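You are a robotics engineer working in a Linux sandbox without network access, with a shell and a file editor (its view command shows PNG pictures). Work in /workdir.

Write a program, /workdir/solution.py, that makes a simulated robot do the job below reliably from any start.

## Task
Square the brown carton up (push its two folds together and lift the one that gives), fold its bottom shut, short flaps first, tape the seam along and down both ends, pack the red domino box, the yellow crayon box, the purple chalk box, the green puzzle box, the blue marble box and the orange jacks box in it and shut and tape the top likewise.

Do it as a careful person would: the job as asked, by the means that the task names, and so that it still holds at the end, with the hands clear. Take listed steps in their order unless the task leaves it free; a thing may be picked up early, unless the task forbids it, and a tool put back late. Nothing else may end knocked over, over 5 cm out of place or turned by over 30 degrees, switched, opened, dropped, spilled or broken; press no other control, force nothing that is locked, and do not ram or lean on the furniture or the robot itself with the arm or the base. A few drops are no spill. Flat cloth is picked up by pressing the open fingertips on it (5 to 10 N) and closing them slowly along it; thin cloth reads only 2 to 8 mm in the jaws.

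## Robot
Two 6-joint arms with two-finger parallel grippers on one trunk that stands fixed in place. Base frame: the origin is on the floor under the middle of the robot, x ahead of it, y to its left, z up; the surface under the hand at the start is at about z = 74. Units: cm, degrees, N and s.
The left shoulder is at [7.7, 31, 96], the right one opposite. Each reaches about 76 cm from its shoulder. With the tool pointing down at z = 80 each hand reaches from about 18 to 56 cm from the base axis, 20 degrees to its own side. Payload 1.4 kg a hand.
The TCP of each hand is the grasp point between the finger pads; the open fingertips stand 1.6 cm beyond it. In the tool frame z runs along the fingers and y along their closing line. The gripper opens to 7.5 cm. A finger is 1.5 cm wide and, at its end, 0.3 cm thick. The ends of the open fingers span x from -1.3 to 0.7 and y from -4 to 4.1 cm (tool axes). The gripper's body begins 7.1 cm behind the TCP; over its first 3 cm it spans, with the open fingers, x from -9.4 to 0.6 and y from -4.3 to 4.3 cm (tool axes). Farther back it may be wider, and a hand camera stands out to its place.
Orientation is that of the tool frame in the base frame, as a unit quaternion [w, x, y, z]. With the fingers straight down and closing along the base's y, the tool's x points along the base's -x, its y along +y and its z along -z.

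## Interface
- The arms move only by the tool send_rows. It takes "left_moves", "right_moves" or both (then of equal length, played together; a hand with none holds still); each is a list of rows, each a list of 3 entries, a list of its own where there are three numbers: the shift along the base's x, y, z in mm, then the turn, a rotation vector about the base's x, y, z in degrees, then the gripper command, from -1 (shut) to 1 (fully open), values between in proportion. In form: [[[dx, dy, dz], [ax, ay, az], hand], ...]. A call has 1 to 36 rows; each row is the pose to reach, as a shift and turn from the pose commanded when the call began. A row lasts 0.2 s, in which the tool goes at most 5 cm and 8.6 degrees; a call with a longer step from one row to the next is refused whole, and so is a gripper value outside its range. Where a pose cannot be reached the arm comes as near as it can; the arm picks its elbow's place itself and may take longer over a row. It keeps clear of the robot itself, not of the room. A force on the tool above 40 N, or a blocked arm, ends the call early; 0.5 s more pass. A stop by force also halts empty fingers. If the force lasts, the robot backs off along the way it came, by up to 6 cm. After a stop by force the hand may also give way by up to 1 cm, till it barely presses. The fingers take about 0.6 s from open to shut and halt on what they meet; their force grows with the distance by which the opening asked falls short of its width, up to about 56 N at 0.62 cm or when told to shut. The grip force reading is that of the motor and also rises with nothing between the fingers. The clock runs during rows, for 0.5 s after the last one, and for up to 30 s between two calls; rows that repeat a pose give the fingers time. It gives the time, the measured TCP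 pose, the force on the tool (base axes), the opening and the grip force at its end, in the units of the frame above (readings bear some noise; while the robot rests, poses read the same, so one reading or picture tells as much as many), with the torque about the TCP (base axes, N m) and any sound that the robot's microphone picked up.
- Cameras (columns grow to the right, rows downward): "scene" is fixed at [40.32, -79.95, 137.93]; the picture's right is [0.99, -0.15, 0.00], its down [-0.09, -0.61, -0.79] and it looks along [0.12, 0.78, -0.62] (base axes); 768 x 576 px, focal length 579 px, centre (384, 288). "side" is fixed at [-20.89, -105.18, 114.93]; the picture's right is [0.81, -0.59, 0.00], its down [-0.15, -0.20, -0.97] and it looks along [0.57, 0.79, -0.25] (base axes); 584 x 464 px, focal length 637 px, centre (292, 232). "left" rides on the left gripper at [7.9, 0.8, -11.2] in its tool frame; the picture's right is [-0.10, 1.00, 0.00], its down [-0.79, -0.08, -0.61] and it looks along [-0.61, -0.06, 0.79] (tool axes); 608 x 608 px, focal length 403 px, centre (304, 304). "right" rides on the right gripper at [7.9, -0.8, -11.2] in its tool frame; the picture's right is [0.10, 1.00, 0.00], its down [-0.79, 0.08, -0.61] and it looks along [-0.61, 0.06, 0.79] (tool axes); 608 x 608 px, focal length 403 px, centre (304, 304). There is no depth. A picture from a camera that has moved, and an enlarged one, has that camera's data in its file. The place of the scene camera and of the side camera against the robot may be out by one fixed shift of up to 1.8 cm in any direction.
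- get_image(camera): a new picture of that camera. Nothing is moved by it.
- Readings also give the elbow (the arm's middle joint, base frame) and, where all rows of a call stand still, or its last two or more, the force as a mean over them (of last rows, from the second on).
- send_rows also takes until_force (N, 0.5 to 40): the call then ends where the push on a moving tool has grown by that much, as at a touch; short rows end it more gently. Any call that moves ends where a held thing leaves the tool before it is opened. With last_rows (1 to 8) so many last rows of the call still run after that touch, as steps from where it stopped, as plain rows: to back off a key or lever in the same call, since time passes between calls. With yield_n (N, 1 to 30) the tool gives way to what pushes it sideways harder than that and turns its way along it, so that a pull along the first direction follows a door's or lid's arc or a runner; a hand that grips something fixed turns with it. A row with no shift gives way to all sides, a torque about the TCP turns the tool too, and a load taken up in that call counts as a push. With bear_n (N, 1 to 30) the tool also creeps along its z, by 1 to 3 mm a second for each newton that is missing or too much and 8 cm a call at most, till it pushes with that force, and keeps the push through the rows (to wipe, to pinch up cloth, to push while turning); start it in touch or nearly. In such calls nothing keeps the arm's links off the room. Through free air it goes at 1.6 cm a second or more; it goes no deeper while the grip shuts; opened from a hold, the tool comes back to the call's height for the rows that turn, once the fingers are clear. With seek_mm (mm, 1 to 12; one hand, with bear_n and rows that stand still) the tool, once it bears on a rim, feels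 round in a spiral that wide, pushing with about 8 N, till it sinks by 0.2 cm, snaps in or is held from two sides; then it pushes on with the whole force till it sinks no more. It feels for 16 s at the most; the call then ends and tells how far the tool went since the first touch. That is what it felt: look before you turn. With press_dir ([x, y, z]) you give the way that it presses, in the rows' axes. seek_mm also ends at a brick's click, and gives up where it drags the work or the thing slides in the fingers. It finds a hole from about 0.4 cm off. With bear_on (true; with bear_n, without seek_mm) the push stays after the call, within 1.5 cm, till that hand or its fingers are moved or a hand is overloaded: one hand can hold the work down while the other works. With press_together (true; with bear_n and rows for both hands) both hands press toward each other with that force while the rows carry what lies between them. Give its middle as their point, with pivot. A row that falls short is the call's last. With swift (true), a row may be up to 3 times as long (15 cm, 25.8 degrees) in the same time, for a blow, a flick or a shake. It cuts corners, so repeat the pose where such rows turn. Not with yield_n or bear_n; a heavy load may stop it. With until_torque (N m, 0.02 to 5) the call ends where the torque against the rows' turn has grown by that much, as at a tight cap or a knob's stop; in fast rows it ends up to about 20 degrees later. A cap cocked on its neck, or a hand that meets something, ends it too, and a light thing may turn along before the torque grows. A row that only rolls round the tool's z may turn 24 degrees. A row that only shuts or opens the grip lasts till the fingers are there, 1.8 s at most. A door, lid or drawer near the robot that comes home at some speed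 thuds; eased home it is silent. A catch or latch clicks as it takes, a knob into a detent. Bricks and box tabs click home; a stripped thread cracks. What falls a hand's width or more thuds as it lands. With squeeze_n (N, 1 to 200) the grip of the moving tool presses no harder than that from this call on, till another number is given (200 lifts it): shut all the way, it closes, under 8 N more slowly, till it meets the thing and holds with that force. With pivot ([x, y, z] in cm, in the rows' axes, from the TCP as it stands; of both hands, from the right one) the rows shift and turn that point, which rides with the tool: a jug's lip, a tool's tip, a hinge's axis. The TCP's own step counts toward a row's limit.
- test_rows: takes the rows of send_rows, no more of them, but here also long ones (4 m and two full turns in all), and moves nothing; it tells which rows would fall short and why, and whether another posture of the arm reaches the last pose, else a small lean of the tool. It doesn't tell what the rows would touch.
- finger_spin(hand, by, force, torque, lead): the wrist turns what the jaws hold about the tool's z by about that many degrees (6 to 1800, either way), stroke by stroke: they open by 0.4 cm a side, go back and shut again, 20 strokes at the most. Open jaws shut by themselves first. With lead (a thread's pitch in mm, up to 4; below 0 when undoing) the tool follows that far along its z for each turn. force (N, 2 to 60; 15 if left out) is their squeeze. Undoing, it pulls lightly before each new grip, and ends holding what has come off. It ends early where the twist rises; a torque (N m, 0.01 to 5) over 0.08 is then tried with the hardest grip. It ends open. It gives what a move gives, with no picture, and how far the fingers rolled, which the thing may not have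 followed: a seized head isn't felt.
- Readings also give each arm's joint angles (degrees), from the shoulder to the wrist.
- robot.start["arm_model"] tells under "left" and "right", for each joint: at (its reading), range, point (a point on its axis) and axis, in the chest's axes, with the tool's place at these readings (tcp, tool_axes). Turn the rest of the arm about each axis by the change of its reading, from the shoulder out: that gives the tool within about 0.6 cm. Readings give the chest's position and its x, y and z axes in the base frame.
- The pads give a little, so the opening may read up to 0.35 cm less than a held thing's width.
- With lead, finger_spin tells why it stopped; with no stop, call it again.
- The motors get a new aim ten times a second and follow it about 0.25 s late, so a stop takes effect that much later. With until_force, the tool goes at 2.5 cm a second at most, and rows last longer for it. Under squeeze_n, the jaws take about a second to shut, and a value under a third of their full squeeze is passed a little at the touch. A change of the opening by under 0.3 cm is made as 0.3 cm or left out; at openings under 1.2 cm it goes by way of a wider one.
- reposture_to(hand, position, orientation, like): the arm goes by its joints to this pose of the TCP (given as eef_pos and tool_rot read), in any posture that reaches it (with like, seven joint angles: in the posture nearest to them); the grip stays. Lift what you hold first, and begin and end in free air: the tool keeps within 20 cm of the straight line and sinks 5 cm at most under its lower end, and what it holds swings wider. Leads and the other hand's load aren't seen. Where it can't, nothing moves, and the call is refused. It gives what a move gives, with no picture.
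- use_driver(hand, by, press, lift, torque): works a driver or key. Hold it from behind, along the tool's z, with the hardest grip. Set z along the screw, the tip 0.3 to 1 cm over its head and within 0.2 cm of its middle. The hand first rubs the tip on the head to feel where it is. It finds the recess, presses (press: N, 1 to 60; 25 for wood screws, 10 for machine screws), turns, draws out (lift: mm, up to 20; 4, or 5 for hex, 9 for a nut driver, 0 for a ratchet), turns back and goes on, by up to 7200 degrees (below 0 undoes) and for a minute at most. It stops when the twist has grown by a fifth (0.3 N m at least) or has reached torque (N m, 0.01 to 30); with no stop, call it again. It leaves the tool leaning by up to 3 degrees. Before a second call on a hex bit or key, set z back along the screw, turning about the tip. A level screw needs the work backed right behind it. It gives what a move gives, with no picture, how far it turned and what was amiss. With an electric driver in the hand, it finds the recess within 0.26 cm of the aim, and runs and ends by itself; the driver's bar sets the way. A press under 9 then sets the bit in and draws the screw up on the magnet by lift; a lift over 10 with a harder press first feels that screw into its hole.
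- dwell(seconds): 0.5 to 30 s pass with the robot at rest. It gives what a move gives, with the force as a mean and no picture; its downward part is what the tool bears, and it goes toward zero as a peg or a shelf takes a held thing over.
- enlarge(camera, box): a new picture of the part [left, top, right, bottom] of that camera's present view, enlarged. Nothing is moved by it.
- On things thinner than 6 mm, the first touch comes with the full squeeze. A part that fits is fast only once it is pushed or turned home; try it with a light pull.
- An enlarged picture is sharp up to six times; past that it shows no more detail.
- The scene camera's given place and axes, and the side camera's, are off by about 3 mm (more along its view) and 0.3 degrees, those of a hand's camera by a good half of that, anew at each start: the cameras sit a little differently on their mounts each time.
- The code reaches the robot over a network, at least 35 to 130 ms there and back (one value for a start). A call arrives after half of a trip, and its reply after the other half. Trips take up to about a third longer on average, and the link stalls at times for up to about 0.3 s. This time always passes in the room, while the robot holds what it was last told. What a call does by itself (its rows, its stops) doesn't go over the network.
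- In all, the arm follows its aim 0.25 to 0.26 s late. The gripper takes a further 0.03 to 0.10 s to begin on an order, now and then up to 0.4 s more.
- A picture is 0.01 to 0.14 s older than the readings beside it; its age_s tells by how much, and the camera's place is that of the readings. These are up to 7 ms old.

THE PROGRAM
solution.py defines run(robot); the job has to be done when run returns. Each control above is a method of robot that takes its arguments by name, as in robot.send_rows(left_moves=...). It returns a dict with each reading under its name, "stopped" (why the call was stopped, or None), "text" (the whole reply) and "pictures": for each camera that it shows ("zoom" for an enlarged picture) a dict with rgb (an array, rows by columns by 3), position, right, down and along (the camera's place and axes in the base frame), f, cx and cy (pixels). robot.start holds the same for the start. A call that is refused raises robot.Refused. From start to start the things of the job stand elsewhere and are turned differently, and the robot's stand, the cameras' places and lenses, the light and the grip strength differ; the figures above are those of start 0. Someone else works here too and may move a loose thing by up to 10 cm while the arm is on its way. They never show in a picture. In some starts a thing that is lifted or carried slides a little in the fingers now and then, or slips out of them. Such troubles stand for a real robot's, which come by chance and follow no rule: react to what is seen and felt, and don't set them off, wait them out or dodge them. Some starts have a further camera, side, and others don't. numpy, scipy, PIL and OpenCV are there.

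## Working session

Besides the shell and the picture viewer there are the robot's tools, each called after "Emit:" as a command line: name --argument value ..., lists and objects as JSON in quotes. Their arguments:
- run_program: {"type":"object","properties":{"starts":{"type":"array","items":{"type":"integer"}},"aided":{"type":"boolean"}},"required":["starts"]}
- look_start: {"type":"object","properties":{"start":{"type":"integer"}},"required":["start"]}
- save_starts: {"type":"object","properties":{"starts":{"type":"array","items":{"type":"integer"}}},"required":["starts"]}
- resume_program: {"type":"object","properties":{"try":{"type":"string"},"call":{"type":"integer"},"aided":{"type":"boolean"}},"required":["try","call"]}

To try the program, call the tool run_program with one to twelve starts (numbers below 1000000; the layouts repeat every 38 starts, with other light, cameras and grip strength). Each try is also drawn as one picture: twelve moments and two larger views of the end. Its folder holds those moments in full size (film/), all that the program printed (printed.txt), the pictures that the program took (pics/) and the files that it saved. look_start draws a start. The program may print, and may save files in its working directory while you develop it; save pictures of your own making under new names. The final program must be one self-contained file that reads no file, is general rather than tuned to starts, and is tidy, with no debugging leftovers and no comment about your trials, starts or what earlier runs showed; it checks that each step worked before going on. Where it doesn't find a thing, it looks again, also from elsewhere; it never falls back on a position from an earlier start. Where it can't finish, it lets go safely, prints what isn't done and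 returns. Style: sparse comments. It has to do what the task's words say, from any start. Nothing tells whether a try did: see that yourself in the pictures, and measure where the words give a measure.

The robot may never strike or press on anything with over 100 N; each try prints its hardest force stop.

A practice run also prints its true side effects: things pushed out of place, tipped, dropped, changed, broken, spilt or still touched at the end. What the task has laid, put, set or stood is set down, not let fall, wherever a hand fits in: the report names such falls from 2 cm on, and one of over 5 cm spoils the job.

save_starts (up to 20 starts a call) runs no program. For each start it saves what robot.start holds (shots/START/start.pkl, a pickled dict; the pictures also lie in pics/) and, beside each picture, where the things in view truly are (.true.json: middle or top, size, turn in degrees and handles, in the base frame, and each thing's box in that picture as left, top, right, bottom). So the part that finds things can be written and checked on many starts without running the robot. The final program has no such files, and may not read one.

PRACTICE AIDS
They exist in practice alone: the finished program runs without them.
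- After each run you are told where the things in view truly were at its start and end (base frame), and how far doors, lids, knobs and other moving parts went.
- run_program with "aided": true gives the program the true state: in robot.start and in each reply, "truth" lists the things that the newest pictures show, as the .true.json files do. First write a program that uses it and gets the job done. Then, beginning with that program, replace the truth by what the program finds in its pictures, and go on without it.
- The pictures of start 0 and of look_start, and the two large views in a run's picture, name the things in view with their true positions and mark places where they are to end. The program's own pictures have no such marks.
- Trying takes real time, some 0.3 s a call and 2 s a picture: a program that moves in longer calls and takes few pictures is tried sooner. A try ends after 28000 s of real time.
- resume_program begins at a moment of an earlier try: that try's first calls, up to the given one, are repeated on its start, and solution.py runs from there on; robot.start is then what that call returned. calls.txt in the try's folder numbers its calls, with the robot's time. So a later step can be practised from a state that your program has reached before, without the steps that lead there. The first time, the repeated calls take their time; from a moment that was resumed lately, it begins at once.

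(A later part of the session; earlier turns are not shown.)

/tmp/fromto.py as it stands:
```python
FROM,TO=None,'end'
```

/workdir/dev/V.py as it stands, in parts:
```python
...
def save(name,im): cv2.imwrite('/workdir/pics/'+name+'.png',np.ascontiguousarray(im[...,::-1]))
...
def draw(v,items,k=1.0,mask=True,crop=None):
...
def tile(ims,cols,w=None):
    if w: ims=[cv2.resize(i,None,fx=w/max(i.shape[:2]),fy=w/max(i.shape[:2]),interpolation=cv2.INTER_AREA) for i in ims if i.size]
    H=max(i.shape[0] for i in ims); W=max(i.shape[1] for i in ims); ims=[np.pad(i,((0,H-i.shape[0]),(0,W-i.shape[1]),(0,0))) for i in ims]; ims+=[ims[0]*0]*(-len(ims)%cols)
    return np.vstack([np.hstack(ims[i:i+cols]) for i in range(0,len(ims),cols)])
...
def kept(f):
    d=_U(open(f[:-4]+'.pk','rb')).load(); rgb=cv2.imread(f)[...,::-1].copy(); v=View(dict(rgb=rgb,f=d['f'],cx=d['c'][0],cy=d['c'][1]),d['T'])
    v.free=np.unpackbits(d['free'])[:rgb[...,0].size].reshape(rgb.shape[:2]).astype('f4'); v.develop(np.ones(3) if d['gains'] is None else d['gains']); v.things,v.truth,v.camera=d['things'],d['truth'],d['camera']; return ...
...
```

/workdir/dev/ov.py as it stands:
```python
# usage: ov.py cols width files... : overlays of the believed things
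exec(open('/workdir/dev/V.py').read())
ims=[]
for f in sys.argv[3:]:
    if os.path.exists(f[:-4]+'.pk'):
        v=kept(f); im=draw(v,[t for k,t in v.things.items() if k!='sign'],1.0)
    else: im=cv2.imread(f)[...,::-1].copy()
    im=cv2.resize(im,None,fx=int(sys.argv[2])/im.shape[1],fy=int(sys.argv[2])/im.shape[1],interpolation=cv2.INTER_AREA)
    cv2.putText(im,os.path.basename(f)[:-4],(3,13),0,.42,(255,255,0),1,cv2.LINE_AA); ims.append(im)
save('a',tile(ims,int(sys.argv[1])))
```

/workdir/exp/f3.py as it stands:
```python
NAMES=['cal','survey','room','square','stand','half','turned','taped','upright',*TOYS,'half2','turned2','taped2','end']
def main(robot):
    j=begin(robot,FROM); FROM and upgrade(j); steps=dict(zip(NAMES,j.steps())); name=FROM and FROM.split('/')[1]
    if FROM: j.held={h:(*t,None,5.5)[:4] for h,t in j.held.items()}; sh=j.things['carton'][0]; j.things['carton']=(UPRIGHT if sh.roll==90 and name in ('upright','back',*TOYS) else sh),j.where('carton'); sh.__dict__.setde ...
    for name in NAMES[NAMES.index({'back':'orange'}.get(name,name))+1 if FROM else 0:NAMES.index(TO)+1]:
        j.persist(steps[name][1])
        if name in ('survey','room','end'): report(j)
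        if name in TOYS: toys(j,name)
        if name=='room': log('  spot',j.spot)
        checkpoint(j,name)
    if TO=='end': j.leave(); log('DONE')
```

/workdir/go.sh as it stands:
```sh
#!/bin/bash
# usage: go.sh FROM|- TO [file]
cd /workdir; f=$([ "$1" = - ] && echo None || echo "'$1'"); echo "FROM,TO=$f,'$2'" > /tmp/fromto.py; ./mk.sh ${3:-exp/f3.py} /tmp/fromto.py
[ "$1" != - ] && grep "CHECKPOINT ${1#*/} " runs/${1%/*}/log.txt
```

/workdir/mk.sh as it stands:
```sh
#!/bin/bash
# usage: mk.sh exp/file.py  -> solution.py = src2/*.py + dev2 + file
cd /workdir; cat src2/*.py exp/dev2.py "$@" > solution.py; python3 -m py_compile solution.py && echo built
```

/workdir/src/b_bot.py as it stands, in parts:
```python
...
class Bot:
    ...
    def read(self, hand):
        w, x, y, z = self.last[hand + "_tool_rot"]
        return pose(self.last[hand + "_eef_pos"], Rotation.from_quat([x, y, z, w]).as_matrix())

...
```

```bash
cd /workdir; sed -n 321,630p src2/i_job.py
```

```text
            """One hand pinches first; the other keeps its short flap down until the far one covers it."""
            second, down = OTHER[first], each(1.5)
            bot.move(**both(pinch, 15, 10.5, beyond=2.2))
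            bot.settle(*HANDS)
            bot.move(**both(pinch, 15, 5, beyond=1), step=1.2)
            for opening in (6, 5, 3.5, 1.5):
                bot.move(**both(pinch, 15, 0.6), opening={first: opening, second: max(opening, 3.5)},
                         push={h: -down[h] * Z for h in HANDS}, step=1, rows=4)
                down = {h: np.clip(down[h] + 3 * bot.miss(h)[2], 0, 9) for h in HANDS}
            for hand, angles in ((first, (22, 29, 36)), (second, (43, 51))):
                bot.jaws(**{hand: 0}, squeeze=25, rows=5)
                expect(0.1 < bot.width(hand) < 1.7, "the fingers have missed the far flap")
                for angle in angles:
                    bot.move(**both(pinch, angle, 0.6), push={h: -down[h] * Z for h in HANDS}, turn=3)
                    down = {h: np.clip(down[h] + 2.5 * bot.miss(h)[2], 2, 9) for h in HANDS}
                    if bot.miss(first)[2] > 1.9:
                        bot.move(**both(pinch, 15, 0.6), push=each(0 * Z), turn=3)
                        bot.jaws(left=6, right=6)
                        bot.move(**both(pinch, 15, 5, beyond=1), step=1.2)
                        return False
            return True

        if ajar < 20:
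            bot.jaws(left=6, right=6)
            order = HANDS if self.things["carton"][0].roll > 0 else HANDS[::-1]
            expect(any(map(turn_in, order)), "the far flap jams on the short ones")
            bot.move(left=bot.goal("left"), opening={"left": 2}, push={"left": 0 * Z, "right": -5 * Z}, rows=3)
            bot.move(left=[pinch("left", 51, 4, x=7.5, lean=45), end_grip(51)], step=1.2, turn=5)
        else:
            bot.jaws(left=3.5)
            self.approach(left=end_grip(ajar, 6), right=shifted(pin(73, 4), 5 * Z))
            bot.settle("left")
            bot.move(left=end_grip(ajar), step=1.2)
        bot.settle("left", tries=1)
        bot.jaws(left=0, squeeze=25, rows=5)
        gripped = 0.1 < bot.width("left") < 1.2
        self.flap_states = [state for state in self.flap_states if gripped or ajar < 20 or state[2] != ajar]
        expect(gripped, "the fingers have missed the far flap's end")
        bot.press(left=-6 * Z, right=0 * Z)
        if ajar < 20:
            bot.jaws(right=2)
            bot.move(right=pinch("right", 51, 0.8, back=10), step=1.5)
        bot.move(left=end_grip(74), push={"left": -7 * Z}, turn=2.5)
        bot.jaws(right=0)
        self.see_carton([self.upper(0, 90, 74)], reach=3.5, turn=10)
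        B = self.hinges()
        u, v = B[:3, 0], B[:3, 1]
        bot.move(right=[shifted(bot.goal("right"), 3 * Z), pin(73, 4)])
        bot.settle("right")
        bot.move(right=pin(73, 0.3), step=1)
        bot.press(right=-13 * Z - 1.0 * v + 1.5 * u, left=0 * Z)
        bot.move(left=shifted(end_grip(74), 1.1 * Z), opening={"left": 3}, rows=5)
        bot.move(left=shifted(end_grip(74, 5), 1.1 * Z), step=1.2)
        bot.move(right=pin(90, 0.3), push={"right": -17 * Z}, step=0.5)
        bot.move(left=shifted(end_grip(74, 5), 9 * Z))
        self.see_carton([self.upper(0, 90, 90)], reach=2.5)
        expect(self.pressing("right", 2.7, 2.5), "the far flap is not down")

    def pressing(self, hand, across, within):
        """Whether the fingertip lies on the shut flaps, this far beyond the seam."""
        _, y, z = apply(inv(self.hinges()), self.bot.tip(hand))
        return abs(y - across) < within and abs(z - 0.6) < 1.3

    def fold_near_flap(self):
        """The left hand pushes it over, and ends pressing on both long flaps."""
        bot, B = self.bot, self.hinges()
        u, v, arm = B[:3, 0], B[:3, 1], bot.arm["left"]
        pinned, drift, more, limp = bot.miss("right") @ v, 0.0, 0.0, self.things["carton"][0].limp

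        def on_flap(angle, off=0.0):
            R = rot(u, np.interp(angle, (0, 90), (20, 0))) @ aim(leaning(u, 40), -u)
            arm.tip = vec(0.5, -1.8 * np.sign(R[:, 1] @ v), 1.6)
            return reaching(apply(B, (-3, drift - WIDE, 0)) + rot(u, -angle) @ (5.9 * Z - (0.4 + off) * v), R, arm.tip)

        bot.jaws(left=3.6)
        bot.travel("left", shifted(on_flap(0, 1.5), 5 * Z))
        bot.settle("left")
        bot.move(left=on_flap(0, 1.5), step=1.5)
        for angle, force in ((0, 1), (10, 3.5), (20, 5.5), (32, 6.5), (45, 7.5), (60, 8.5), (75, 9.5), (90, 11)):
            way = rot(u, -angle) @ v
            push = (force + more) * way
            counter = -(push @ v) if limp else 0.5
            bot.move(left=on_flap(angle), push={"left": push, "right": counter * v - 19 * Z}, step=1, rows=3)
            drift = np.clip(bot.miss("right") @ v - pinned, -0.7, 2.5)
            more = np.clip(more - 1.5 * (bot.tip("left") - apply(on_flap(angle), arm.tip)) @ way, -1, 5)
        arm.tip = FINGERTIP
        bot.press(left=-24 * Z, right=-3 * Z)
        bot.move(right=shifted(bot.goal("right"), 5 * Z + 3 * u), push={"right": 0 * Z}, step=1)
        self.see_carton([self.upper(90, 90, 90)], reach=2, free=["right"])
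        expect(self.pressing("left", 0, 2), "the long flaps are not down")

    def hold_down(self):
        """The left hand presses on the seam near its left end."""
        bot, B = self.bot, self.hinges()
        T = reaching(apply(B, (-8.3, 0, 0.4)), aim(leaning(B[:3, 0], 40), -B[:3, 0]), vec(0.5, 0, 1.6))
        if bot.idle(["left"]):
            bot.jaws(left=3.6, rows=2)
            self.approach(left=shifted(T, 5 * Z))
        elif gap(bot.goal("left"), T)[0] > 2.5:
            bot.move(left=shifted(bot.goal("left"), 2 * Z), push={"left": 0 * Z}, step=0.6)
        else:
            return
        bot.move(left=shifted(T, 2.2 * Z))
        bot.move(left=T, push={"left": -18 * Z}, step=0.6)

    def tape_half(self, length):
        """Tapes the right end, and sees that the tape then reaches this far along the seam."""
        bot = self.bot
        for force in (5, 6, 7):
            if not self.held:
                self.pick_gun()
            if bot.idle(["left"]):
                self.hold_down()
            self.strip(self.hinges(), force, self.hold_down)
            self.rest_gun()
            if length > 15:
                self.let_up()
            B = self.hinges()
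            close = self.glance("right", apply(B, (6, 0, -2)), 30, B[:3, 0] - 0.4 * X, 45)
            views = self.see_carton([self.upper(90, 90, 90)], reach=2, views=[close] if close else [])
            down, along = self.tape_seen(self.hinges(), views)
            if down > 4 and along > length:
                return self.let_up()
        raise Failure("the tape does not stick")

    def let_up(self):
        if not self.bot.idle(["left"]):
            self.bot.move(left=shifted(self.bot.goal("left"), 4 * Z), push={"left": 0 * Z}, step=1)
            self.see_carton(free=HANDS)

    def fold_and_tape(self):
        """Folds the upper flaps down from where they stand, and lays the first strip."""
        near, short, far = self.things["carton"][0].flaps
        self.stage_gun()
        if self.things["carton"][0].limp:
            self.slide(self.landing, within=(3.5, 8))
        else:
            self.slide(self.spot, within=(2, 6) if far < 20 else (4, 8))
        if near < 40:
            if short < 45:
                self.flap_states = FLAP_STATES[:3]
                self.fold_short_flaps(120)
            self.flap_states = FLAP_STATES[2:8]
            self.fold_far_flap(far)
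            self.flap_states = FLAP_STATES[5:10]
            self.fold_near_flap()
        self.flap_states = FLAP_STATES[6:]
        self.tape_half(12)

    def tape_on(self):
        self.stage_gun()
        self.slide(self.spot, within=(3, 7))
        self.tape_half(20.5)

    def turn_over(self):
        if self.things["carton"][0].roll == -90:
            self.slide(self.spot, within=(4, 8))
            self.tumble(vec(0, -2.5, 1.8), LYING, LYING_PLACE)
        if self.things["carton"][0] is LYING:
            self.flap_states = FLAP_STATES[:1]
            self.set_on_end(UPRIGHT)

    def way_in(self, name):
        """The toy's poses from over the carton down to its place, where it stands on its inner edge."""
        x, side = SLOTS[name][0], np.sign(SLOTS[name][1])
        last = pose(SLOTS[name], rot(X, 21 * side)) @ pose(side * TOYS[name][1] / 2 * Y)
        poses = [pose((0.4 * x, 0, 19.5)), pose((0.85 * x, 0, 9)),
                 pose(last[:3, 3] * (0.93, 0.55, 1) + 4 * Z, rot(X, 13 * side)), last]
        return [self.where("carton") @ P @ pose(R=rot(Z, 180 * (x < 0))) for P in poses]

    def stow(self, name):
        """Lowers the toy that the right hand holds into the carton, and takes the hand out."""
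        bot, arm = self.bot, self.bot.arm["right"]
        self.approach(right=self.way_in(name)[0] @ arm.grip)
        way = [T @ arm.grip for T in self.way_in(name)]
        bot.creep("right", [blend(a, b, t) for a, b, ts in zip(way, way[1:], ((0.25, 0.6, 1), (1,), (0.4, 0.75))) for t in ts])
        bot.move(right=way[3], step=0.5, turn=2)
        expect(abs(bot.width("right") - TOYS[name][1]) < 0.6, f"the {name} box has left the hand")
        arm.weight = 0.0
        bot.press(right=-2 * Z, rows=3)
        bot.press(right=0 * Z, rows=1)
        bot.jaws(right=TOYS[name][1] + 0.9)
        del self.held["right"]
        arm.carry()
        bot.move(right=[shifted(way[3], -2.2 * way[3][:3, 2] + 0.5 * Z), way[2]], step=0.9)
        bot.move(right=way[1::-1], opening={"right": 1}, step=1.8)

    def look_inside(self):
        """The toys whose colour the carton shows more of than at the last look."""
        T, before = self.where("carton"), self.inside
        view = self.glance("right", T[:3, 3] + 4 * Z, 29, T[:3, 0], 75)
        self.see_carton(reach=2, views=[view] if view else [])
        if view:
            within = (np.abs(apply(inv(self.where("carton")), CELLS)[..., :2]) < (LONG, WIDE)).all(-1)
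            self.inside = {name: 0.25 * from_above(view, name, 4)[1][within].sum() for name in TOYS}
        return [name for name in TOYS if self.inside[name] > before[name] + 3]

    def find_fallen(self, name):
        shape, T = self.things["carton"]
        if name in TOYS and shape is UPRIGHT and gap(T, self.where(name))[0] < 16 and name in self.look_inside():
            del self.things[name]
        else:
            self.find(name)

    def pack(self, name):
        size = TOYS[name]
        grip, opening = toy_grip(size, 0, 24 if SLOTS[name][0] else 3, 0, 1.7), size[1] + 2

        def handy(T):
            return max((self.ease("right", slid(T, (0, 0, turn)) @ grip, opening, [name]), turn) for turn in (0, 180))

        def places():
            T = self.where("carton")
            found = self.free_places(name, np.arange(27, 54, 3), np.arange(-11, 11, 3), (0, 30, 60, 90, -40),
                                     [block((-14, 14), (-11, 11), (-1, 9), None, T)])
            found.sort(key=lambda p: gap(p[1], placed(38, -3, 30))[0] + abs(yaw_of(p[1]) - 30) / 15 - min(p[0], 6))
            return (T for room, T in found[:80] if room > 2 and handy(T)[0] > 0.8)

        def plan():
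            shape, T = self.things[name]
            ease, turn = handy(T)
            if ease < 0.2:
                raise Moved(f"the {name} box has moved")
            self.things[name] = shape, slid(T, (0, 0, turn))
            return grip, opening, np.eye(4)

        if name not in self.things:
            return
        self.slide(vec(np.clip(self.spot[0] - 4, 40, 43), -26), within=(2.5, 6))
        for _ in range(3):
            if self.things[name][0].size != size:
                self.draw_near(name)
        expect(self.things[name][0].size == size, f"the {name} box does not lie flat")
        if handy(self.where(name))[0] < 0.6:
            self.move_toy(name, places)
        self.take("right", name, plan, TOY_SQUEEZE, size[1], TOY_WEIGHT)
        self.stow(name)
        self.look_inside()

    def recover(self):
        """Lets go, and sees how the carton has been left."""
        self.let_go()
        if self.table is None:
            return
        shape = self.things["carton"][0]
        if shape.roll == 0:
            shapes = [carton(0, wall) for wall in (2, 25, 50, 70, 90, 110)] + [carton(-90)]
        elif shape is LYING:
            shapes = [LYING, UPRIGHT]
        else:
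            shapes = [self.upper(*f) for f in self.flap_states] + [LYING] * (shape.roll < 0 and shape.flaps[0] == 90)
        views = self.see_carton(shapes, reach=6, turn=30, free=HANDS)
        shape, T = self.things["carton"]
        if shape.roll % 180 and len(self.flap_states) > 1:
            views += filter(None, (self.glance(h, T[:3, 3] + shape.middle * Z, 40) for h in HANDS
                                   if all(view.camera != h for view in views)))
            seen = max((Sighting(views, self.upper(*f), T) for f in self.flap_states), key=lambda s: s.evidence)
            self.things["carton"] = seen.shape, seen.T

    def persist(self, step, *args):
        """Does a step; after a mishap, puts things in order and does it again."""
        mishaps = 0.0
        while True:
            try:
                if mishaps:
                    self.recover()
                return step(*args)
            except Failure as trouble:
                mishaps += 0.5 if isinstance(trouble, Moved) else 1
                if mishaps >= 5:
                    raise

    def steps(self):
        def seal(end):
            return [(f"folding the {end} shut", self.fold_and_tape),
                    (f"turning the carton for the {end}'s second strip", lambda: self.slide(self.spot, half_turn=True)),
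                    (f"taping the {end}'s second end", self.tape_on)]

        return [("finding the carton", self.calibrate), ("finding the other things", self.survey),
                ("making room", self.make_room), ("squaring the carton", self.square), ("standing it on end", self.stand),
                *seal("bottom"), ("turning it upright", self.turn_over),
                *[(f"packing the {name} box", lambda name=name: self.pack(name)) for name in TOYS],
                *seal("top"), ("putting the tape gun back", self.return_gun)]

    def leave(self):
        """Lets go of everything, and takes the hands clear."""
        for step in (self.let_go, self.return_gun, lambda: self.bot.stand_back(BENCH)):
            try:
                step()
            except Failure as trouble:
                print("While clearing up:", trouble)


def run(robot):
    job = Job(robot)
    steps = job.steps()
    for i, (what, step) in enumerate(steps):
        try:
            job.persist(step)
        except Failure as trouble:
            print(f"Stopped: {trouble}. Not done: {', '.join(what for what, _ in steps[i:])}.")
            break
    else:
        print("The carton is packed and taped.")
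    job.leave()
```

```bash
cd /workdir; ./go.sh - room; ls runs/096_start7 | head -5; ls runs/096_start7/*.ck runs/096_start7/log.txt 2>&1 | head -3; ls dev
```

```text
built
ls: cannot access 'runs/096_start7/*.ck': No such file or directory
ls: cannot access 'runs/096_start7/log.txt': No such file or directory
L.py
V.py
clear.py
dry.py
ed.py
flap1.py
force.py
gunfind.py
gunplan.py
jn.py
kin0.py
layouts.py
mont.py
old_bot.py
ov.py
over.py
rows.py
scenefits.pkl
slots.py
topview.py
worlds.pkl
```

Emit:
run_program --starts '[10,16,19,12]' --aided true

```text
start 10: the program ran to its end; ended at 257 s after 175 calls; force stops 0; side effects: none; picture: runs/101_start10/film.png
truly, at the start (base frame, cm): brown carton middle [44.2, -12.1, 74.2], turned -74.0 degrees; red domino box middle [39.0, 6.7, 75.7], turned 146.0 degrees; brown carton inside top [40.4, -13.2, 81.8], turned -74.0 degrees; yellow crayon box middle [51.2, 10.5, 75.1], turned -100.0 degrees; purple chalk box middle [56.8, 25.6, 75.3], turned -149.0 degrees; green puzzle box middle [43.6, 28.1, 75.8], turned 171.0 degrees; blue marble box middle [35.6, 19.6, 75.8], turned 163.0 degrees; orange jacks box middle [64.5, 8.5, 75.5], turned -84.0 degrees; brown carton left bottom flap middle [35.5, -10.9, 74.8], turned to 0.0 degrees (shut 90.0, open 0.0); brown carton front bottom flap middle [36.1, -14.4, 74.2], turned to 0.0 degrees (shut 90.0, open 0.0); brown carton left wall middle [43.2, -8.7, 74.8], turned to 2.0 degrees (shut 90.0, open 0.0); brown carton back bottom flap middle [40.3, -28.8, 75.1], turned to 0.0 degrees (shut 90.0, open 0.0); brown carton left top flap middle [50.9, -6.5, 74.8], turned to 0.0 degrees (shut 90.0, open 0.0); brown carton front top flap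 middle [52.2, -9.7, 74.2], turned to 0.0 degrees (shut 90.0, open 0.0); brown carton back wall middle [48.3, -26.5, 75.1], turned to 178.0 degrees (shut 90.0, open 0.0); brown carton right bottom flap middle [41.6, -32.1, 74.4], turned to -0.0 degrees (shut 90.0, open 0.0)
truly, at the end (base frame, cm): brown carton middle [44.2, -12.1, 74.2], turned -74.0 degrees; red domino box middle [39.0, 6.7, 75.7], turned 146.0 degrees; brown carton inside top [40.4, -13.2, 81.8], turned -74.0 degrees; yellow crayon box middle [51.2, 10.5, 75.1], turned -100.0 degrees; purple chalk box middle [56.8, 25.6, 75.3], turned -149.0 degrees; green puzzle box middle [43.6, 28.1, 75.8], turned 171.0 degrees; blue marble box middle [35.6, 19.6, 75.8], turned 163.0 degrees; orange jacks box middle [64.5, 8.5, 75.5], turned -84.0 degrees; brown carton left bottom flap middle [35.5, -10.9, 74.8], turned to 0.0 degrees (shut 90.0, open 0.0); brown carton front bottom flap middle [36.1, -14.4, 74.2], turned to 0.0 degrees (shut 90.0, open 0.0); brown carton left wall middle [43.2, -8.7, 74.8], turned to 2.0 degrees (shut 90.0, open 0.0); brown carton back bottom flap middle [40.3, -28.8, 75.1], turned to 0.0 degrees (shut 90.0, open 0.0); brown carton back wall middle [48.3, -26.5, 75.1], turned to 178.0 degrees (shut 90.0, open 0.0); brown carton left top flap middle [50.9, -6.5, 74.8], turned to 0.0 degrees (shut 90.0, open 0.0); brown carton right bottom flap middle [41.6, -32.1, 74.4], turned to -0.0 degrees (shut 90.0, open 0.0); brown carton front top flap middle [52.2, -9.7, 74.2], turned to 0.0 degrees (shut 90.0, open 0.0)
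truly, parts that move: brown carton left bottom flap turns from 90 (shut) to 0 (open) degrees: 0 at the start, 0 to 0 on the way, 0 at the end; brown carton front bottom flap turns from 90 (shut) to 0 (open) degrees: 0 at the start, 0 to 0 on the way, 0 at the end; brown carton left wall turns from 90 (shut) to 0 (open) degrees: 2 at the start, 2 to 2 on the way, 2 at the end; brown carton back bottom flap turns from 90 (shut) to 0 (open) degrees: 0 at the start, 0 to 0 on the way, 0 at the end; brown carton left top flap turns from 90 (shut) to 0 (open) degrees: 0 at the start, 0 to 0 on the way, 0 at the end; brown carton front top flap turns from 90 (shut) to 0 (open) degrees: 0 at the start, 0 to 0 on the way, 0 at the end; brown carton back wall turns from 90 (shut) to 0 (open) degrees: 178 at the start, 178 to 178 on the way, 178 at the end; brown carton right bottom flap turns from 90 (shut) to 0 (open) degrees: -0 at the start, -0 to -0 on the way, -0 at the end

start 16: the program ran to its end; ended at 80 s after 57 calls; force stops 0; side effects: none; picture: runs/101_start16/film.png
truly, at the start (base frame, cm): red domino box middle [30.2, 3.6, 75.7], turned 127.0 degrees; brown carton inside top [23.5, -20.2, 81.8], turned -81.0 degrees; yellow crayon box middle [26.0, 18.4, 75.1], turned -28.0 degrees; purple chalk box middle [56.8, 9.6, 75.3], turned 17.0 degrees; green puzzle box middle [56.1, 28.6, 75.8], turned 104.0 degrees; blue marble box middle [42.8, 15.6, 75.8], turned -76.0 degrees; orange jacks box middle [35.1, 32.0, 75.5], turned 172.0 degrees; brown carton left top flap middle [34.7, -14.9, 74.8], turned to 0.0 degrees (shut 90.0, open 0.0); brown carton front top flap middle [35.7, -18.3, 74.2], turned to 0.0 degrees (shut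 90.0, open 0.0); brown carton left wall middle [26.8, -16.1, 74.8], turned to 2.0 degrees (shut 90.0, open 0.0); pink gift tray middle [40.0, 62.8, 76.5], turned -90.0 degrees; brown carton back top flap middle [38.0, -33.1, 75.1], turned to 0.0 degrees (shut 90.0, open 0.0); brown carton left bottom flap middle [18.9, -17.4, 74.8], turned to 0.0 degrees (shut 90.0, open 0.0); brown carton back wall middle [29.8, -34.4, 75.1], turned to 178.0 degrees (shut 90.0, open 0.0); brown carton front bottom flap middle [19.1, -20.9, 74.2], turned to 0.0 degrees (shut 90.0, open 0.0); brown carton right top flap middle [38.2, -36.6, 74.4], turned to -0.0 degrees (shut 90.0, open 0.0)
truly, at the end (base frame, cm): brown carton middle [27.4, -19.6, 74.2], turned -81.0 degrees; red domino box middle [30.2, 3.6, 75.7], turned 127.0 degrees; brown carton inside top [23.5, -20.2, 81.8], turned -81.0 degrees; yellow crayon box middle [26.0, 18.4, 75.1], turned -28.0 degrees; purple chalk box middle [56.8, 9.6, 75.3], turned 17.0 degrees; green puzzle box middle [56.1, 28.6, 75.8], turned 104.0 degrees; blue marble box middle [42.8, 15.6, 75.8], turned -76.0 degrees; orange jacks box middle [35.1, 32.0, 75.5], turned 172.0 degrees; brown carton left bottom flap middle [18.9, -17.4, 74.8], turned to 0.0 degrees (shut 90.0, open 0.0); brown carton front bottom flap middle [19.1, -20.9, 74.2], turned to 0.0 degrees (shut 90.0, open 0.0); brown carton left wall middle [26.8, -16.1, 74.8], turned to 2.0 degrees (shut 90.0, open 0.0); brown carton left top flap middle [34.7, -14.9, 74.8], turned to 0.0 degrees (shut 90.0, open 0.0); brown carton back bottom flap middle [21.5, -35.7, 75.1], turned to 0.0 degrees (shut 90.0, open 0.0); brown carton front top flap middle [35.7, -18.3, 74.2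], turned to 0.0 degrees (shut 90.0, open 0.0); brown carton back wall middle [29.8, -34.4, 75.1], turned to 178.0 degrees (shut 90.0, open 0.0); brown carton right bottom flap middle [22.4, -39.1, 74.4], turned to -0.0 degrees (shut 90.0, open 0.0)
truly, parts that move: brown carton left top flap turns from 90 (shut) to 0 (open) degrees: 0 at the start, 0 to 0 on the way, 0 at the end; brown carton front top flap turns from 90 (shut) to 0 (open) degrees: 0 at the start, 0 to 0 on the way, 0 at the end; brown carton left wall turns from 90 (shut) to 0 (open) degrees: 2 at the start, 2 to 2 on the way, 2 at the end; brown carton back top flap turns from 90 (shut) to 0 (open) degrees: 0 at the start, 0 to 0 on the way, 0 at the end; brown carton left bottom flap turns from 90 (shut) to 0 (open) degrees: 0 at the start, 0 to 0 on the way, 0 at the end; brown carton back wall turns from 90 (shut) to 0 (open) degrees: 178 at the start, 178 to 178 on the way, 178 at the end; brown carton front bottom flap turns from 90 (shut) to 0 (open) degrees: 0 at the start, 0 to 0 on the way, 0 at the end; brown carton right top flap turns from 90 (shut) to 0 (open) degrees: -0 at the start, -0 to -0 on the way, -0 at the end

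start 19: the program ran to its end; ended at 302 s after 194 calls; force stops 0; side effects: none; picture: runs/101_start19/film.png
truly, at the start (base frame, cm): brown carton middle [38.5, -14.5, 74.2], turned -90.0 degrees; red domino box middle [23.8, 4.0, 75.7], turned -91.0 degrees; brown carton inside top [34.5, -14.5, 81.8], turned -90.0 degrees; yellow crayon box middle [47.3, 26.9, 75.1], turned -8.0 degrees; purple chalk box middle [51.4, 13.3, 75.3], turned 60.0 degrees; green puzzle box middle [36.5, 20.7, 75.8], turned -26.0 degrees; blue marble box middle [26.1, 26.2, 75.8], turned 46.0 degrees; orange jacks box middle [40.6, 7.5, 75.5], turned 161.0 degrees; brown carton back wall middle [38.5, -29.5, 75.1], turned to 178.0 degrees (shut 90.0, open 0.0); brown carton left wall middle [38.5, -11.0, 74.8], turned to 2.0 degrees (shut 90.0, open 0.0); brown carton front bottom flap middle [30.1, -14.5, 74.2], turned to 0.0 degrees (shut 90.0, open 0.0); brown carton back bottom flap middle [30.1, -29.5, 75.1], turned to 0.0 degrees (shut 90.0, open 0.0); brown carton front top flap middle [46.9, -14.5, 74.2], turned to 0.0 degrees (shut 90.0, open 0.0); brown carton back top flap middle [46.9, -29.5, 75.1], turned to 0.0 degrees (shut 90.0, open 0.0); brown carton left bottom flap middle [30.5, -11.0, 74.8], turned to 0.0 degrees (shut 90.0, open 0.0); brown carton left top flap middle [46.5, -11.0, 74.8], turned to 0.0 degrees (shut 90.0, open 0.0)
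truly, at the end (base frame, cm): brown carton middle [38.5, -14.5, 74.2], turned -90.0 degrees; red domino box middle [23.8, 4.0, 75.7], turned -91.0 degrees; brown carton inside top [34.5, -14.5, 81.8], turned -90.0 degrees; yellow crayon box middle [47.3, 26.9, 75.1], turned -8.0 degrees; purple chalk box middle [51.4, 13.3, 75.3], turned 60.0 degrees; green puzzle box middle [36.5, 20.7, 75.8], turned -26.0 degrees; blue marble box middle [26.1, 26.2, 75.8], turned 46.0 degrees; orange jacks box middle [40.6, 7.5, 75.5], turned 161.0 degrees; brown carton right wall middle [38.5, -33.0, 74.4], turned to 2.0 degrees (shut 90.0, open 0.0); brown carton right bottom flap middle [30.5, -33.0, 74.4], turned to -0.0 degrees (shut 90.0, open 0.0); brown carton back wall middle [38.5, -29.5, 75.1], turned to 178.0 degrees (shut 90.0, open 0.0); brown carton back bottom flap middle [30.1, -29.5, 75.1], turned to 0.0 degrees (shut 90.0, open 0.0); brown carton right top flap middle [46.5, -33.0, 74.4], turned to -0.0 degrees (shut 90.0, open 0.0); brown carton back top flap middle [46.9, -29.5, 75.1], turned to 0.0 degrees (shut 90.0, open 0.0); red tape gun middle [39.4, -56.1, 76.9], turned 10.0 degrees; brown carton front bottom flap middle [30.1, -14.5, 74.2], turned to 0.0 degrees (shut 90.0, open 0.0)
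truly, parts that move: brown carton back wall turns from 90 (shut) to 0 (open) degrees: 178 at the start, 178 to 178 on the way, 178 at the end; brown carton left wall turns from 90 (shut) to 0 (open) degrees: 2 at the start, 2 to 2 on the way, 2 at the end; brown carton front bottom flap turns from 90 (shut) to 0 (open) degrees: 0 at the start, 0 to 0 on the way, 0 at the end; brown carton back bottom flap turns from 90 (shut) to 0 (open) degrees: 0 at the start, 0 to 0 on the way, 0 at the end; brown carton front top flap turns from 90 (shut) to 0 (open) degrees: 0 at the start, 0 to 0 on the way, 0 at the end; brown carton back top flap turns from 90 (shut) to 0 (open) degrees: 0 at the start, 0 to 0 on the way, 0 at the end; brown carton left bottom flap turns from 90 (shut) to 0 (open) degrees: 0 at the start, 0 to 0 on the way, 0 at the end; brown carton left top flap turns from 90 (shut) to 0 (open) degrees: 0 at the start, 0 to 0 on the way, 0 at the end

start 12: the program ran to its end; ended at 360 s after 216 calls; force stops 0; side effects: none; picture: runs/101_start12/film.png
truly, at the start (base frame, cm): brown carton middle [45.6, -27.3, 74.2], turned -67.0 degrees; red domino box middle [62.1, -11.6, 75.7], turned -122.0 degrees; brown carton inside top [42.0, -28.9, 81.8], turned -67.0 degrees; yellow crayon box middle [55.5, 4.0, 75.1], turned -93.0 degrees; purple chalk box middle [46.5, -4.9, 75.3], turned -59.0 degrees; green puzzle box middle [37.3, 0.5, 75.8], turned -80.0 degrees; blue marble box middle [52.2, 17.6, 75.8], turned -118.0 degrees; orange jacks box middle [69.4, 12.1, 75.5], turned 55.0 degrees; brown carton left bottom flap middle [36.9, -27.3, 74.8], turned to 0.0 degrees (shut 90.0, open 0.0); brown carton front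 bottom flap middle [37.9, -30.7, 74.2], turned to 0.0 degrees (shut 90.0, open 0.0); brown carton left wall middle [44.2, -24.1, 74.8], turned to 2.0 degrees (shut 90.0, open 0.0); brown carton back bottom flap middle [43.9, -44.4, 75.1], turned to 0.0 degrees (shut 90.0, open 0.0); brown carton back wall middle [51.6, -41.1, 75.1], turned to 178.0 degrees (shut 90.0, open 0.0); brown carton right bottom flap middle [45.6, -47.5, 74.4], turned to -0.0 degrees (shut 90.0, open 0.0); pink gift tray middle [55.0, 52.8, 76.5], turned -90.0 degrees; brown carton left top flap middle [51.6, -21.0, 74.8], turned to 0.0 degrees (shut 90.0, open 0.0)
truly, at the end (base frame, cm): brown carton middle [45.6, -27.3, 74.2], turned -67.0 degrees; red domino box middle [59.9, 8.1, 75.7], turned 160.0 degrees; brown carton inside top [42.0, -28.9, 81.8], turned -67.0 degrees; yellow crayon box middle [63.6, 22.4, 75.1], turned -26.0 degrees; purple chalk box middle [42.2, 22.7, 75.3], turned -19.0 degrees; green puzzle box middle [39.2, 10.4, 75.8], turned -19.0 degrees; blue marble box middle [52.2, 17.6, 75.8], turned -118.0 degrees; orange jacks box middle [69.4, 12.1, 75.5], turned 55.0 degrees; brown carton left bottom flap middle [36.9, -27.3, 74.8], turned to 0.0 degrees (shut 90.0, open 0.0); brown carton front bottom flap middle [37.9, -30.7, 74.2], turned to 0.0 degrees (shut 90.0, open 0.0); brown carton left top flap middle [51.6, -21.0, 74.8], turned to 0.0 degrees (shut 90.0, open 0.0); brown carton left wall middle [44.2, -24.1, 74.8], turned to 2.0 degrees (shut 90.0, open 0.0); brown carton front top flap middle [53.3, -24.0, 74.2], turned to 0.0 degrees (shut 90.0, open 0.0); brown carton back bottom flap middle [43.9, -44.4, 75.1], turned to 0.0 degrees (shut 90.0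, open 0.0); brown carton back wall middle [51.6, -41.1, 75.1], turned to 178.0 degrees (shut 90.0, open 0.0); brown carton right bottom flap middle [45.6, -47.5, 74.4], turned to -0.0 degrees (shut 90.0, open 0.0)
truly, parts that move: brown carton left bottom flap turns from 90 (shut) to 0 (open) degrees: 0 at the start, 0 to 0 on the way, 0 at the end; brown carton front bottom flap turns from 90 (shut) to 0 (open) degrees: 0 at the start, 0 to 0 on the way, 0 at the end; brown carton left wall turns from 90 (shut) to 0 (open) degrees: 2 at the start, 2 to 2 on the way, 2 at the end; brown carton back bottom flap turns from 90 (shut) to 0 (open) degrees: 0 at the start, 0 to 0 on the way, 0 at the end; brown carton back wall turns from 90 (shut) to 0 (open) degrees: 178 at the start, 178 to 178 on the way, 178 at the end; brown carton right bottom flap turns from 90 (shut) to 0 (open) degrees: -0 at the start, -0 to -0 on the way, -0 at the end; brown carton left top flap turns from 90 (shut) to 0 (open) degrees: 0 at the start, 0 to 0 on the way, 0 at the end; brown carton front top flap turns from 90 (shut) to 0 (open) degrees: 0 at the start, 0 to 0 on the way, 0 at the end
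```

```bash
cd /workdir; for s in 10 16 19 12; do echo == $s; cut -c1-260 runs/101_start$s/log.txt; done
```

```text
== 10
  found carton 0 (45.9,-17.2,105) None
  cal llrrs [3 3 6 2 1] (45.7,-17.9,105) [0.2 0.5 0.4 2.1 0.2 1.8] [ 0.7 -0.1 -0.2 -1.6 -3.2  0.7]
  found carton 0 (45.7,-17.8,105) None
  cal sllllrrrr [1 1 4 2 2 2 2 2 3] (45.9,-17.9,105) [0.1 0.6 0.  3.6 0.2 1.2] [ 0.8 -0.1 -0.2 -1.7 -2.4  0.6]
  found carton 0 (45.9,-17.9,105) None
  !! STOP persist:2405>calibrate:1176 row 6 (row 6: the arm would meet the other arm; short by 0.3 cm and 3.0 degrees)
  !! FAIL calibrate:1176>travel:889 row 6 (row 6: the arm would meet the other arm; short by 0.3 cm and 3.0 degrees)
  found carton 0 (45.9,-17.9,105) None
  !! STOP persist:2405>calibrate:1176 row 1 (row 1: the arm would meet the other arm; short by 2.3 cm and 2.0 degrees)
  !! FAIL calibrate:1176>travel:889 row 1 (row 1: the arm would meet the other arm; short by 2.3 cm and 2.0 degrees)
  !! STOP recover:2380>let_go:1361 row 1 (row 1: the arm would meet the other arm; short by 1.5 cm and 3.0 degrees)
  !! FAIL recover:2380>let_go:1361 row 1 (row 1: the arm would meet the other arm; short by 1.5 cm and 3.0 degrees)
  found carton 0 (45.9,-17.9,105) None
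  !! STOP persist:2405>calibrate:1176 row 1 (row 1: the arm would meet the other arm; short by 1.5 cm and 1.0 degrees)
  !! FAIL calibrate:1176>travel:889 row 1 (row 1: the arm would meet the other arm; short by 1.5 cm and 1.0 degrees)
  !! STOP recover:2380>let_go:1361 row 1 (row 1: the arm would meet the other arm; short by 1.5 cm and 3.0 degrees)
  !! FAIL recover:2380>let_go:1361 row 1 (row 1: the arm would meet the other arm; short by 1.5 cm and 3.0 degrees)
ABORT Failure('row 1 (row 1: the arm would meet the other arm; short by 1.5 cm and 3.0 degrees)') [('main', 2632), ('persist', 2404), ('recover', 2380), ('let_go', 1361), ('press', 793), ('_played', 2529), ('play', 775)]
  TRUE abort [44.2, -12.1, 74.2] yaw -74.0 tilt 0 wall 2.0 
== 16
  found carton 0 (21.4,-21.4,10) None
ABORT AxisError(1, 1, None) [('main', 2632), ('persist', 2405), ('calibrate', 1181), ('adjust', 2540), ('adjust', 1050), ('norm', 2829)]
  TRUE abort [27.4, -19.6, 74.2] yaw -81.0 tilt 0 wall 2.0 
== 19
  found carton 0 (38.6,-19.3,90) None
  cal sllrrs [1 4 3 5 3 1] (37.7,-19.9,89) [-0.8  0.5  0.   4.5  1.6 -0.7] [ 0.5 -0.4  0.4  2.6 -2.1  1.6]
  found carton 0 (37.7,-19.9,89) None
  cal slrrs [1 0 3 4 0] (37.5,-20.5,89) [-0.2  0.   0.   5.9  1.1  0.1] [ 0.4  0.1  0.4  2.6 -2.7  0.7]
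  found carton 0 (37.4,-20.9,-90) None
  cal sllllllllrrrrrrrrs [0 1 2 2 2 1 2 2 1 3 2 2 2 2 2 3 2 0] (37.1,-21.8,-90) [-0.5  0.5  0.5  3.7 -0.9  1. ] [-0.5 -0.1  0.2  3.3 -1.3 -1.6]
CHECKPOINT cal call 168 t 264.0 real 213
   carton(37.1,-21.8,-90) sign(63.4,-24.8,-0) gun(41.6,-50.7,-103)e[2.2 5.4]67 red(22.4,4.2,89)e[-1.4  0.2]-0 yellow(46.0,27.2,-9)e[-1.3  0.3]-1 purple(50.1,13.5,60)e[-1.3  0.2]0 green(35.1,21.0,-27)e[-1.4  0.3]-1 blue(24.7,26.6,45)e[-1.4  0.4]-1 orange(39.3,7
CHECKPOINT survey call 182 t 282.8 real 228
  found gun 0 (41.4,-54.0,10) ([39.4, -56.1, 76.9], 10.0, 0)
  !! FAIL take:1268>plan:1320 the gun has moved
  see persist:2404>recover:2390 (37.1,-21.8,-90)->(37.1,-21.8,-90) r0 w2 n280 sh1.00 sc0.87 v1 | [38.5, -14.5, 74.2] yaw -90.0 tilt 0 wall 2.0 
   carton(37.1,-21.8,-90) sign(63.4,-24.8,-0) gun(37.6,-55.5,10)e[-1.8  0.6]-0 red(22.4,4.2,89)e[-1.4  0.2]-0 yellow(46.0,27.2,-9)e[-1.3  0.3]-1 purple(50.1,13.5,60)e[-1.3  0.2]0 green(35.1,21.0,-27)e[-1.4  0.3]-1 blue(24.7,26.6,45)e[-1.4  0.4]-1 orange(39.3,7
  spot [ 43. -13.]
CHECKPOINT room call 194 t 301.3 real 243
== 12
  found carton 0 (48.9,-35.0,-67) None
  cal sllllllllrrrrrrrrs [0 1 1 3 2 1 1 2 2 3 1 1 2 2 1 2 3 0] (49.1,-34.1,-67) [-0.6  0.2  0.4 -1.1 -0.3  0.3] [ 0.3 -0.3  0.1  2.   1.4  1.7]
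CHECKPOINT cal call 56 t 88.5 real 73
   carton(49.1,-34.1,-67) sign(70.0,-27.8,1) gun(70.6,-69.6,-16) red(62.7,-11.4,58)e[0.6 0.2]-0 yellow(56.1,4.2,-93)e[0.6 0.2]-0 purple(47.1,-4.7,-59)e[0.6 0.2]-0 green(37.9,0.7,-81)e[0.6 0.2]-1 blue(52.6,17.9,66)e[0.4 0.3]4 orange(70.0,12.3,55)e[0.6 0.2]0
CHECKPOINT survey call 72 t 113.4 real 93
  found yellow  (59.1,3.5,84) ([58.5, 3.4, 75.1], -96.0, 0)
  !! FAIL take:1268>plan:1320 the yellow has moved
  see persist:2404>recover:2390 (49.1,-34.1,-67)->(49.1,-34.1,-67) r0 w2 n280 sh0.89 sc0.86 v1 | [45.6, -27.3, 74.2] yaw -67.0 tilt 0 wall 2.0 
  found red  (58.6,-8.5,54) ([58.0, -8.7, 75.7], -126.0, 0)
  found red  (54.4,-5.8,44) ([53.8, -6.0, 75.7], -136.0, 0)
  found red  (46.1,-6.2,44) ([45.5, -6.4, 75.7], -136.0, 0)
   carton(49.1,-34.1,-67) sign(70.0,-27.8,1) gun(70.6,-69.6,-16) blue(52.6,17.9,66)e[0.4 0.3]4 orange(70.0,12.3,55)e[0.6 0.2]0 green(39.0,11.0,-20)e[-0.2  0.6]-1 purple(42.0,23.0,-20)e[-0.2  0.3]-1 yellow(63.0,23.0,-20)e[-0.6  0.6]6 red(60.0,8.0,-20)e[14.5 14.
  spot [ 45. -13.]
CHECKPOINT room call 216 t 360.0 real 284
```

```bash
cd /workdir; cat dev/V.py; cat o.sh; ls runs/101_start10/*.png | head -30 | xargs -n1 basename | tr '\n' ' '; echo; ls runs/101_start16/*.png | xargs -n1 basename| tr '\n' ' '
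```

```text
import glob, pickle, json, os, sys, time
for _f in sorted(glob.glob('/workdir/src2/*.py')): exec(open(_f).read())
np.set_printoptions(precision=2, suppress=True, linewidth=200)
def save(name,im): cv2.imwrite('/workdir/pics/'+name+'.png',np.ascontiguousarray(im[...,::-1]))
def truths(s):
    T={}
    for f in glob.glob(f'/workdir/shots/{s}/pics/*.true.json'):
        d=json.load(open(f)); d=d if isinstance(d,list) else d.get('things',d)
        for t in d: T.setdefault(t['name'],t)
    return T
def flat_true(T):
    ref={'left wall':(-3.5,0),'back wall':(15,0),'right wall':(18.5,0),'front bottom flap':(0,-8.4),'front top flap':(0,8.4),'back bottom flap':(15,-8.4),'back top flap':(15,8.4),'left bottom flap':(-3.5,-8),'left top flap':(-3.5,8),'right bottom flap':(18.5,-8),'right top flap':(18.5,8)}
    A=np.array([v for k,v in ref.items() if 'brown carton '+k in T]); B=np.array([T['brown carton '+k]['centre'][:2] for k in ref if 'brown carton '+k in T])
    a,b=A-A.mean(0),B-B.mean(0); yaw=atand((a[:,0]*b[:,1]-a[:,1]*b[:,0]).sum(),(a*b).sum()); R=rot(Z,yaw)
    return pose((*(B.mean(0)-R[:2,:2]@A.mean(0)),74),R)@pose((7.5,0,0))
class Fake:
    def __init__(self,start): self.start=start
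def startbot(s): return Bot(Fake(pickle.load(open(f'/workdir/shots/{s}/start.pkl','rb'))))
def load(f):
    d=pickle.load(open(f[:-4]+'.pkl','rb')); p=d['pic']; p['rgb']=cv2.imread(f)[...,::-1].copy(); d['T']={t['name']:t for t in d.get('truth') or []}
    return p,d
def loadview(b,f):
    p,d=load(f); b.last=d['last']; v=b.view(f[:-4].split('_')[-1],picture=p); v.truth=d['T']; return v
def draw(v,items,k=1.0,mask=True,crop=None):
    im=cv2.resize((v.rgb*255*(.55+.45*v.free[...,None] if mask else 1)).astype('u1'),None,fx=k,fy=k,interpolation=cv2.INTER_CUBIC); allp=[]
    for sh,T in items:
        p,al,ac,out,_=sh.seen_from(apply(inv(T),v.T[:3,3])); allp.append(v.project(apply(T,p))*k)
        for a,b,o in zip(v.project(apply(T,p-.15*al))*k-.5,v.project(apply(T,p+.15*al))*k-.5,out):
            if np.abs(a).max()<5000 and np.abs(b).max()<5000: cv2.line(im,tuple((a*8).round().astype(int).tolist()),tuple((b*8).round().astype(int).tolist()),(255,0,255) if o else (0,255,0),1,cv2.LINE_AA,3)
    if crop:
        P=np.vstack(allp); lo=np.maximum(P.min(0)-crop,0).astype(int); hi=np.maximum((P.max(0)+crop).astype(int),lo+5); im=im[lo[1]:hi[1],lo[0]:hi[0]]
    return im
def tile(ims,cols,w=None):
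    if w: ims=[cv2.resize(i,None,fx=w/max(i.shape[:2]),fy=w/max(i.shape[:2]),interpolation=cv2.INTER_AREA) for i in ims if i.size]
    H=max(i.shape[0] for i in ims); W=max(i.shape[1] for i in ims); ims=[np.pad(i,((0,H-i.shape[0]),(0,W-i.shape[1]),(0,0))) for i in ims]; ims+=[ims[0]*0]*(-len(ims)%cols)
    return np.vstack([np.hstack(ims[i:i+cols]) for i in range(0,len(ims),cols)])
def calibrated(s):
    b=startbot(s); a,b.scene_error,b.G=pickle.load(open(f'/tmp/cal{s}.pkl','rb'))
    for h in a: b.arm[h].offset,b.arm[h].shift,b.arm[h].mount=a[h]
    return b
def jsonview(b,f,h,w=7.5):
    p=json.load(open(f[:-4]+'.json')); p['rgb']=cv2.imread(f)[...,::-1].copy()
    if h in HANDS:
        st=b.robot.start; b.last=st; M=inv(b.reported(h))@camera_pose(st['pictures'][h]); T=camera_pose(p)@inv(M); x,y,z,ww=Rotation.from_matrix(T[:3,:3]).as_quat()
        b.last={**st,h+'_eef_pos':T[:3,3],h+'_tool_rot':[ww,x,y,z],h+'_gripper_width':w}
    return b.view(h,picture=p)
def fitted(s):
    b=startbot(s); v=b.view('scene',picture=b.last['pictures']['scene']); v.T=pickle.load(open('/tmp/scenefits.pkl','rb'))[s]; return b,v
class _U(pickle.Unpickler):
    def persistent_load(self, k): return None if k=='robot' else globals().get(k) or globals()['Lookout']
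def kept(f):
    d=_U(open(f[:-4]+'.pk','rb')).load(); rgb=cv2.imread(f)[...,::-1].copy(); v=View(dict(rgb=rgb,f=d['f'],cx=d['c'][0],cy=d['c'][1]),d['T'])
    v.free=np.unpackbits(d['free'])[:rgb[...,0].size].reshape(rgb.shape[:2]).astype('f4'); v.develop(np.ones(3) if d['gains'] is None else d['gains']); v.things,v.truth,v.camera=d['things'],d['truth'],d['camera']; return v
def ck(name): return _U(open('/workdir/runs/'+name+'.ck','rb')).load()[2]
#!/bin/bash
# usage: o.sh cols width n1 n2 ... (picture numbers of the last run; RUN=dir to choose)
cd /workdir; d=${RUN:-$(ls -d runs/* | tail -1)}; c=$1; w=$2; shift 2; fs=""; for n in "$@"; do fs="$fs $(ls $d/s$(printf %03d $n)_*.png)"; done; python3 dev/ov.py $c $w $fs
film.png s001_search_scene.png s002_calibrate_scene.png s003_calibrate_scene.png s004_calibrate_left.png s005_calibrate_left.png s006_calibrate_left.png s007_calibrate_left.png s008_calibrate_left.png s009_calibrate_left.png s010_calibrate_left.png s011_calibrate_left.png s012_calibrate_right.png s013_calibrate_right.png s014_calibrate_right.png s015_calibrate_right.png s016_calibrate_right.png s017_calibrate_right.png s018_calibrate_right.png s019_calibrate_right.png s020_calibrate_scene.png s021_search_scene.png s022_calibrate_scene.png s023_calibrate_scene.png s024_calibrate_left.png s025_calibrate_left.png s026_calibrate_left.png s027_calibrate_left.png s028_calibrate_left.png s029_calibrate_left.png 
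film.png s001_search_scene.png s002_calibrate_scene.png s003_calibrate_scene.png s004_calibrate_left.png s005_calibrate_left.png s006_calibrate_left.png s007_calibrate_left.png s008_calibrate_left.png s009_calibrate_left.png s010_calibrate_left.png s011_calibrate_left.png s012_calibrate_right.png s013_calibrate_right.png s014_calibrate_right.png s015_calibrate_right.png s016_calibrate_right.png s017_calibrate_right.png s018_calibrate_right.png s019_calibrate_right.png s020_calibrate_scene.png s021_abort_snap.png 
```

```bash
cd /workdir; cat > /tmp/a.py <<'E'
exec(open('/workdir/dev/V.py').read())
ims=[]
for s in (10,16,19):
    for n in (2,5,14):
        f=glob.glob(f'runs/101_start{s}/s{n:03d}_*.png')[0]; v=kept(f); ims.append(draw(v,[v.things['carton']]))
save('a',tile(ims,3,480))
E
python3 /tmp/a.py
```

```text
(no output)
```

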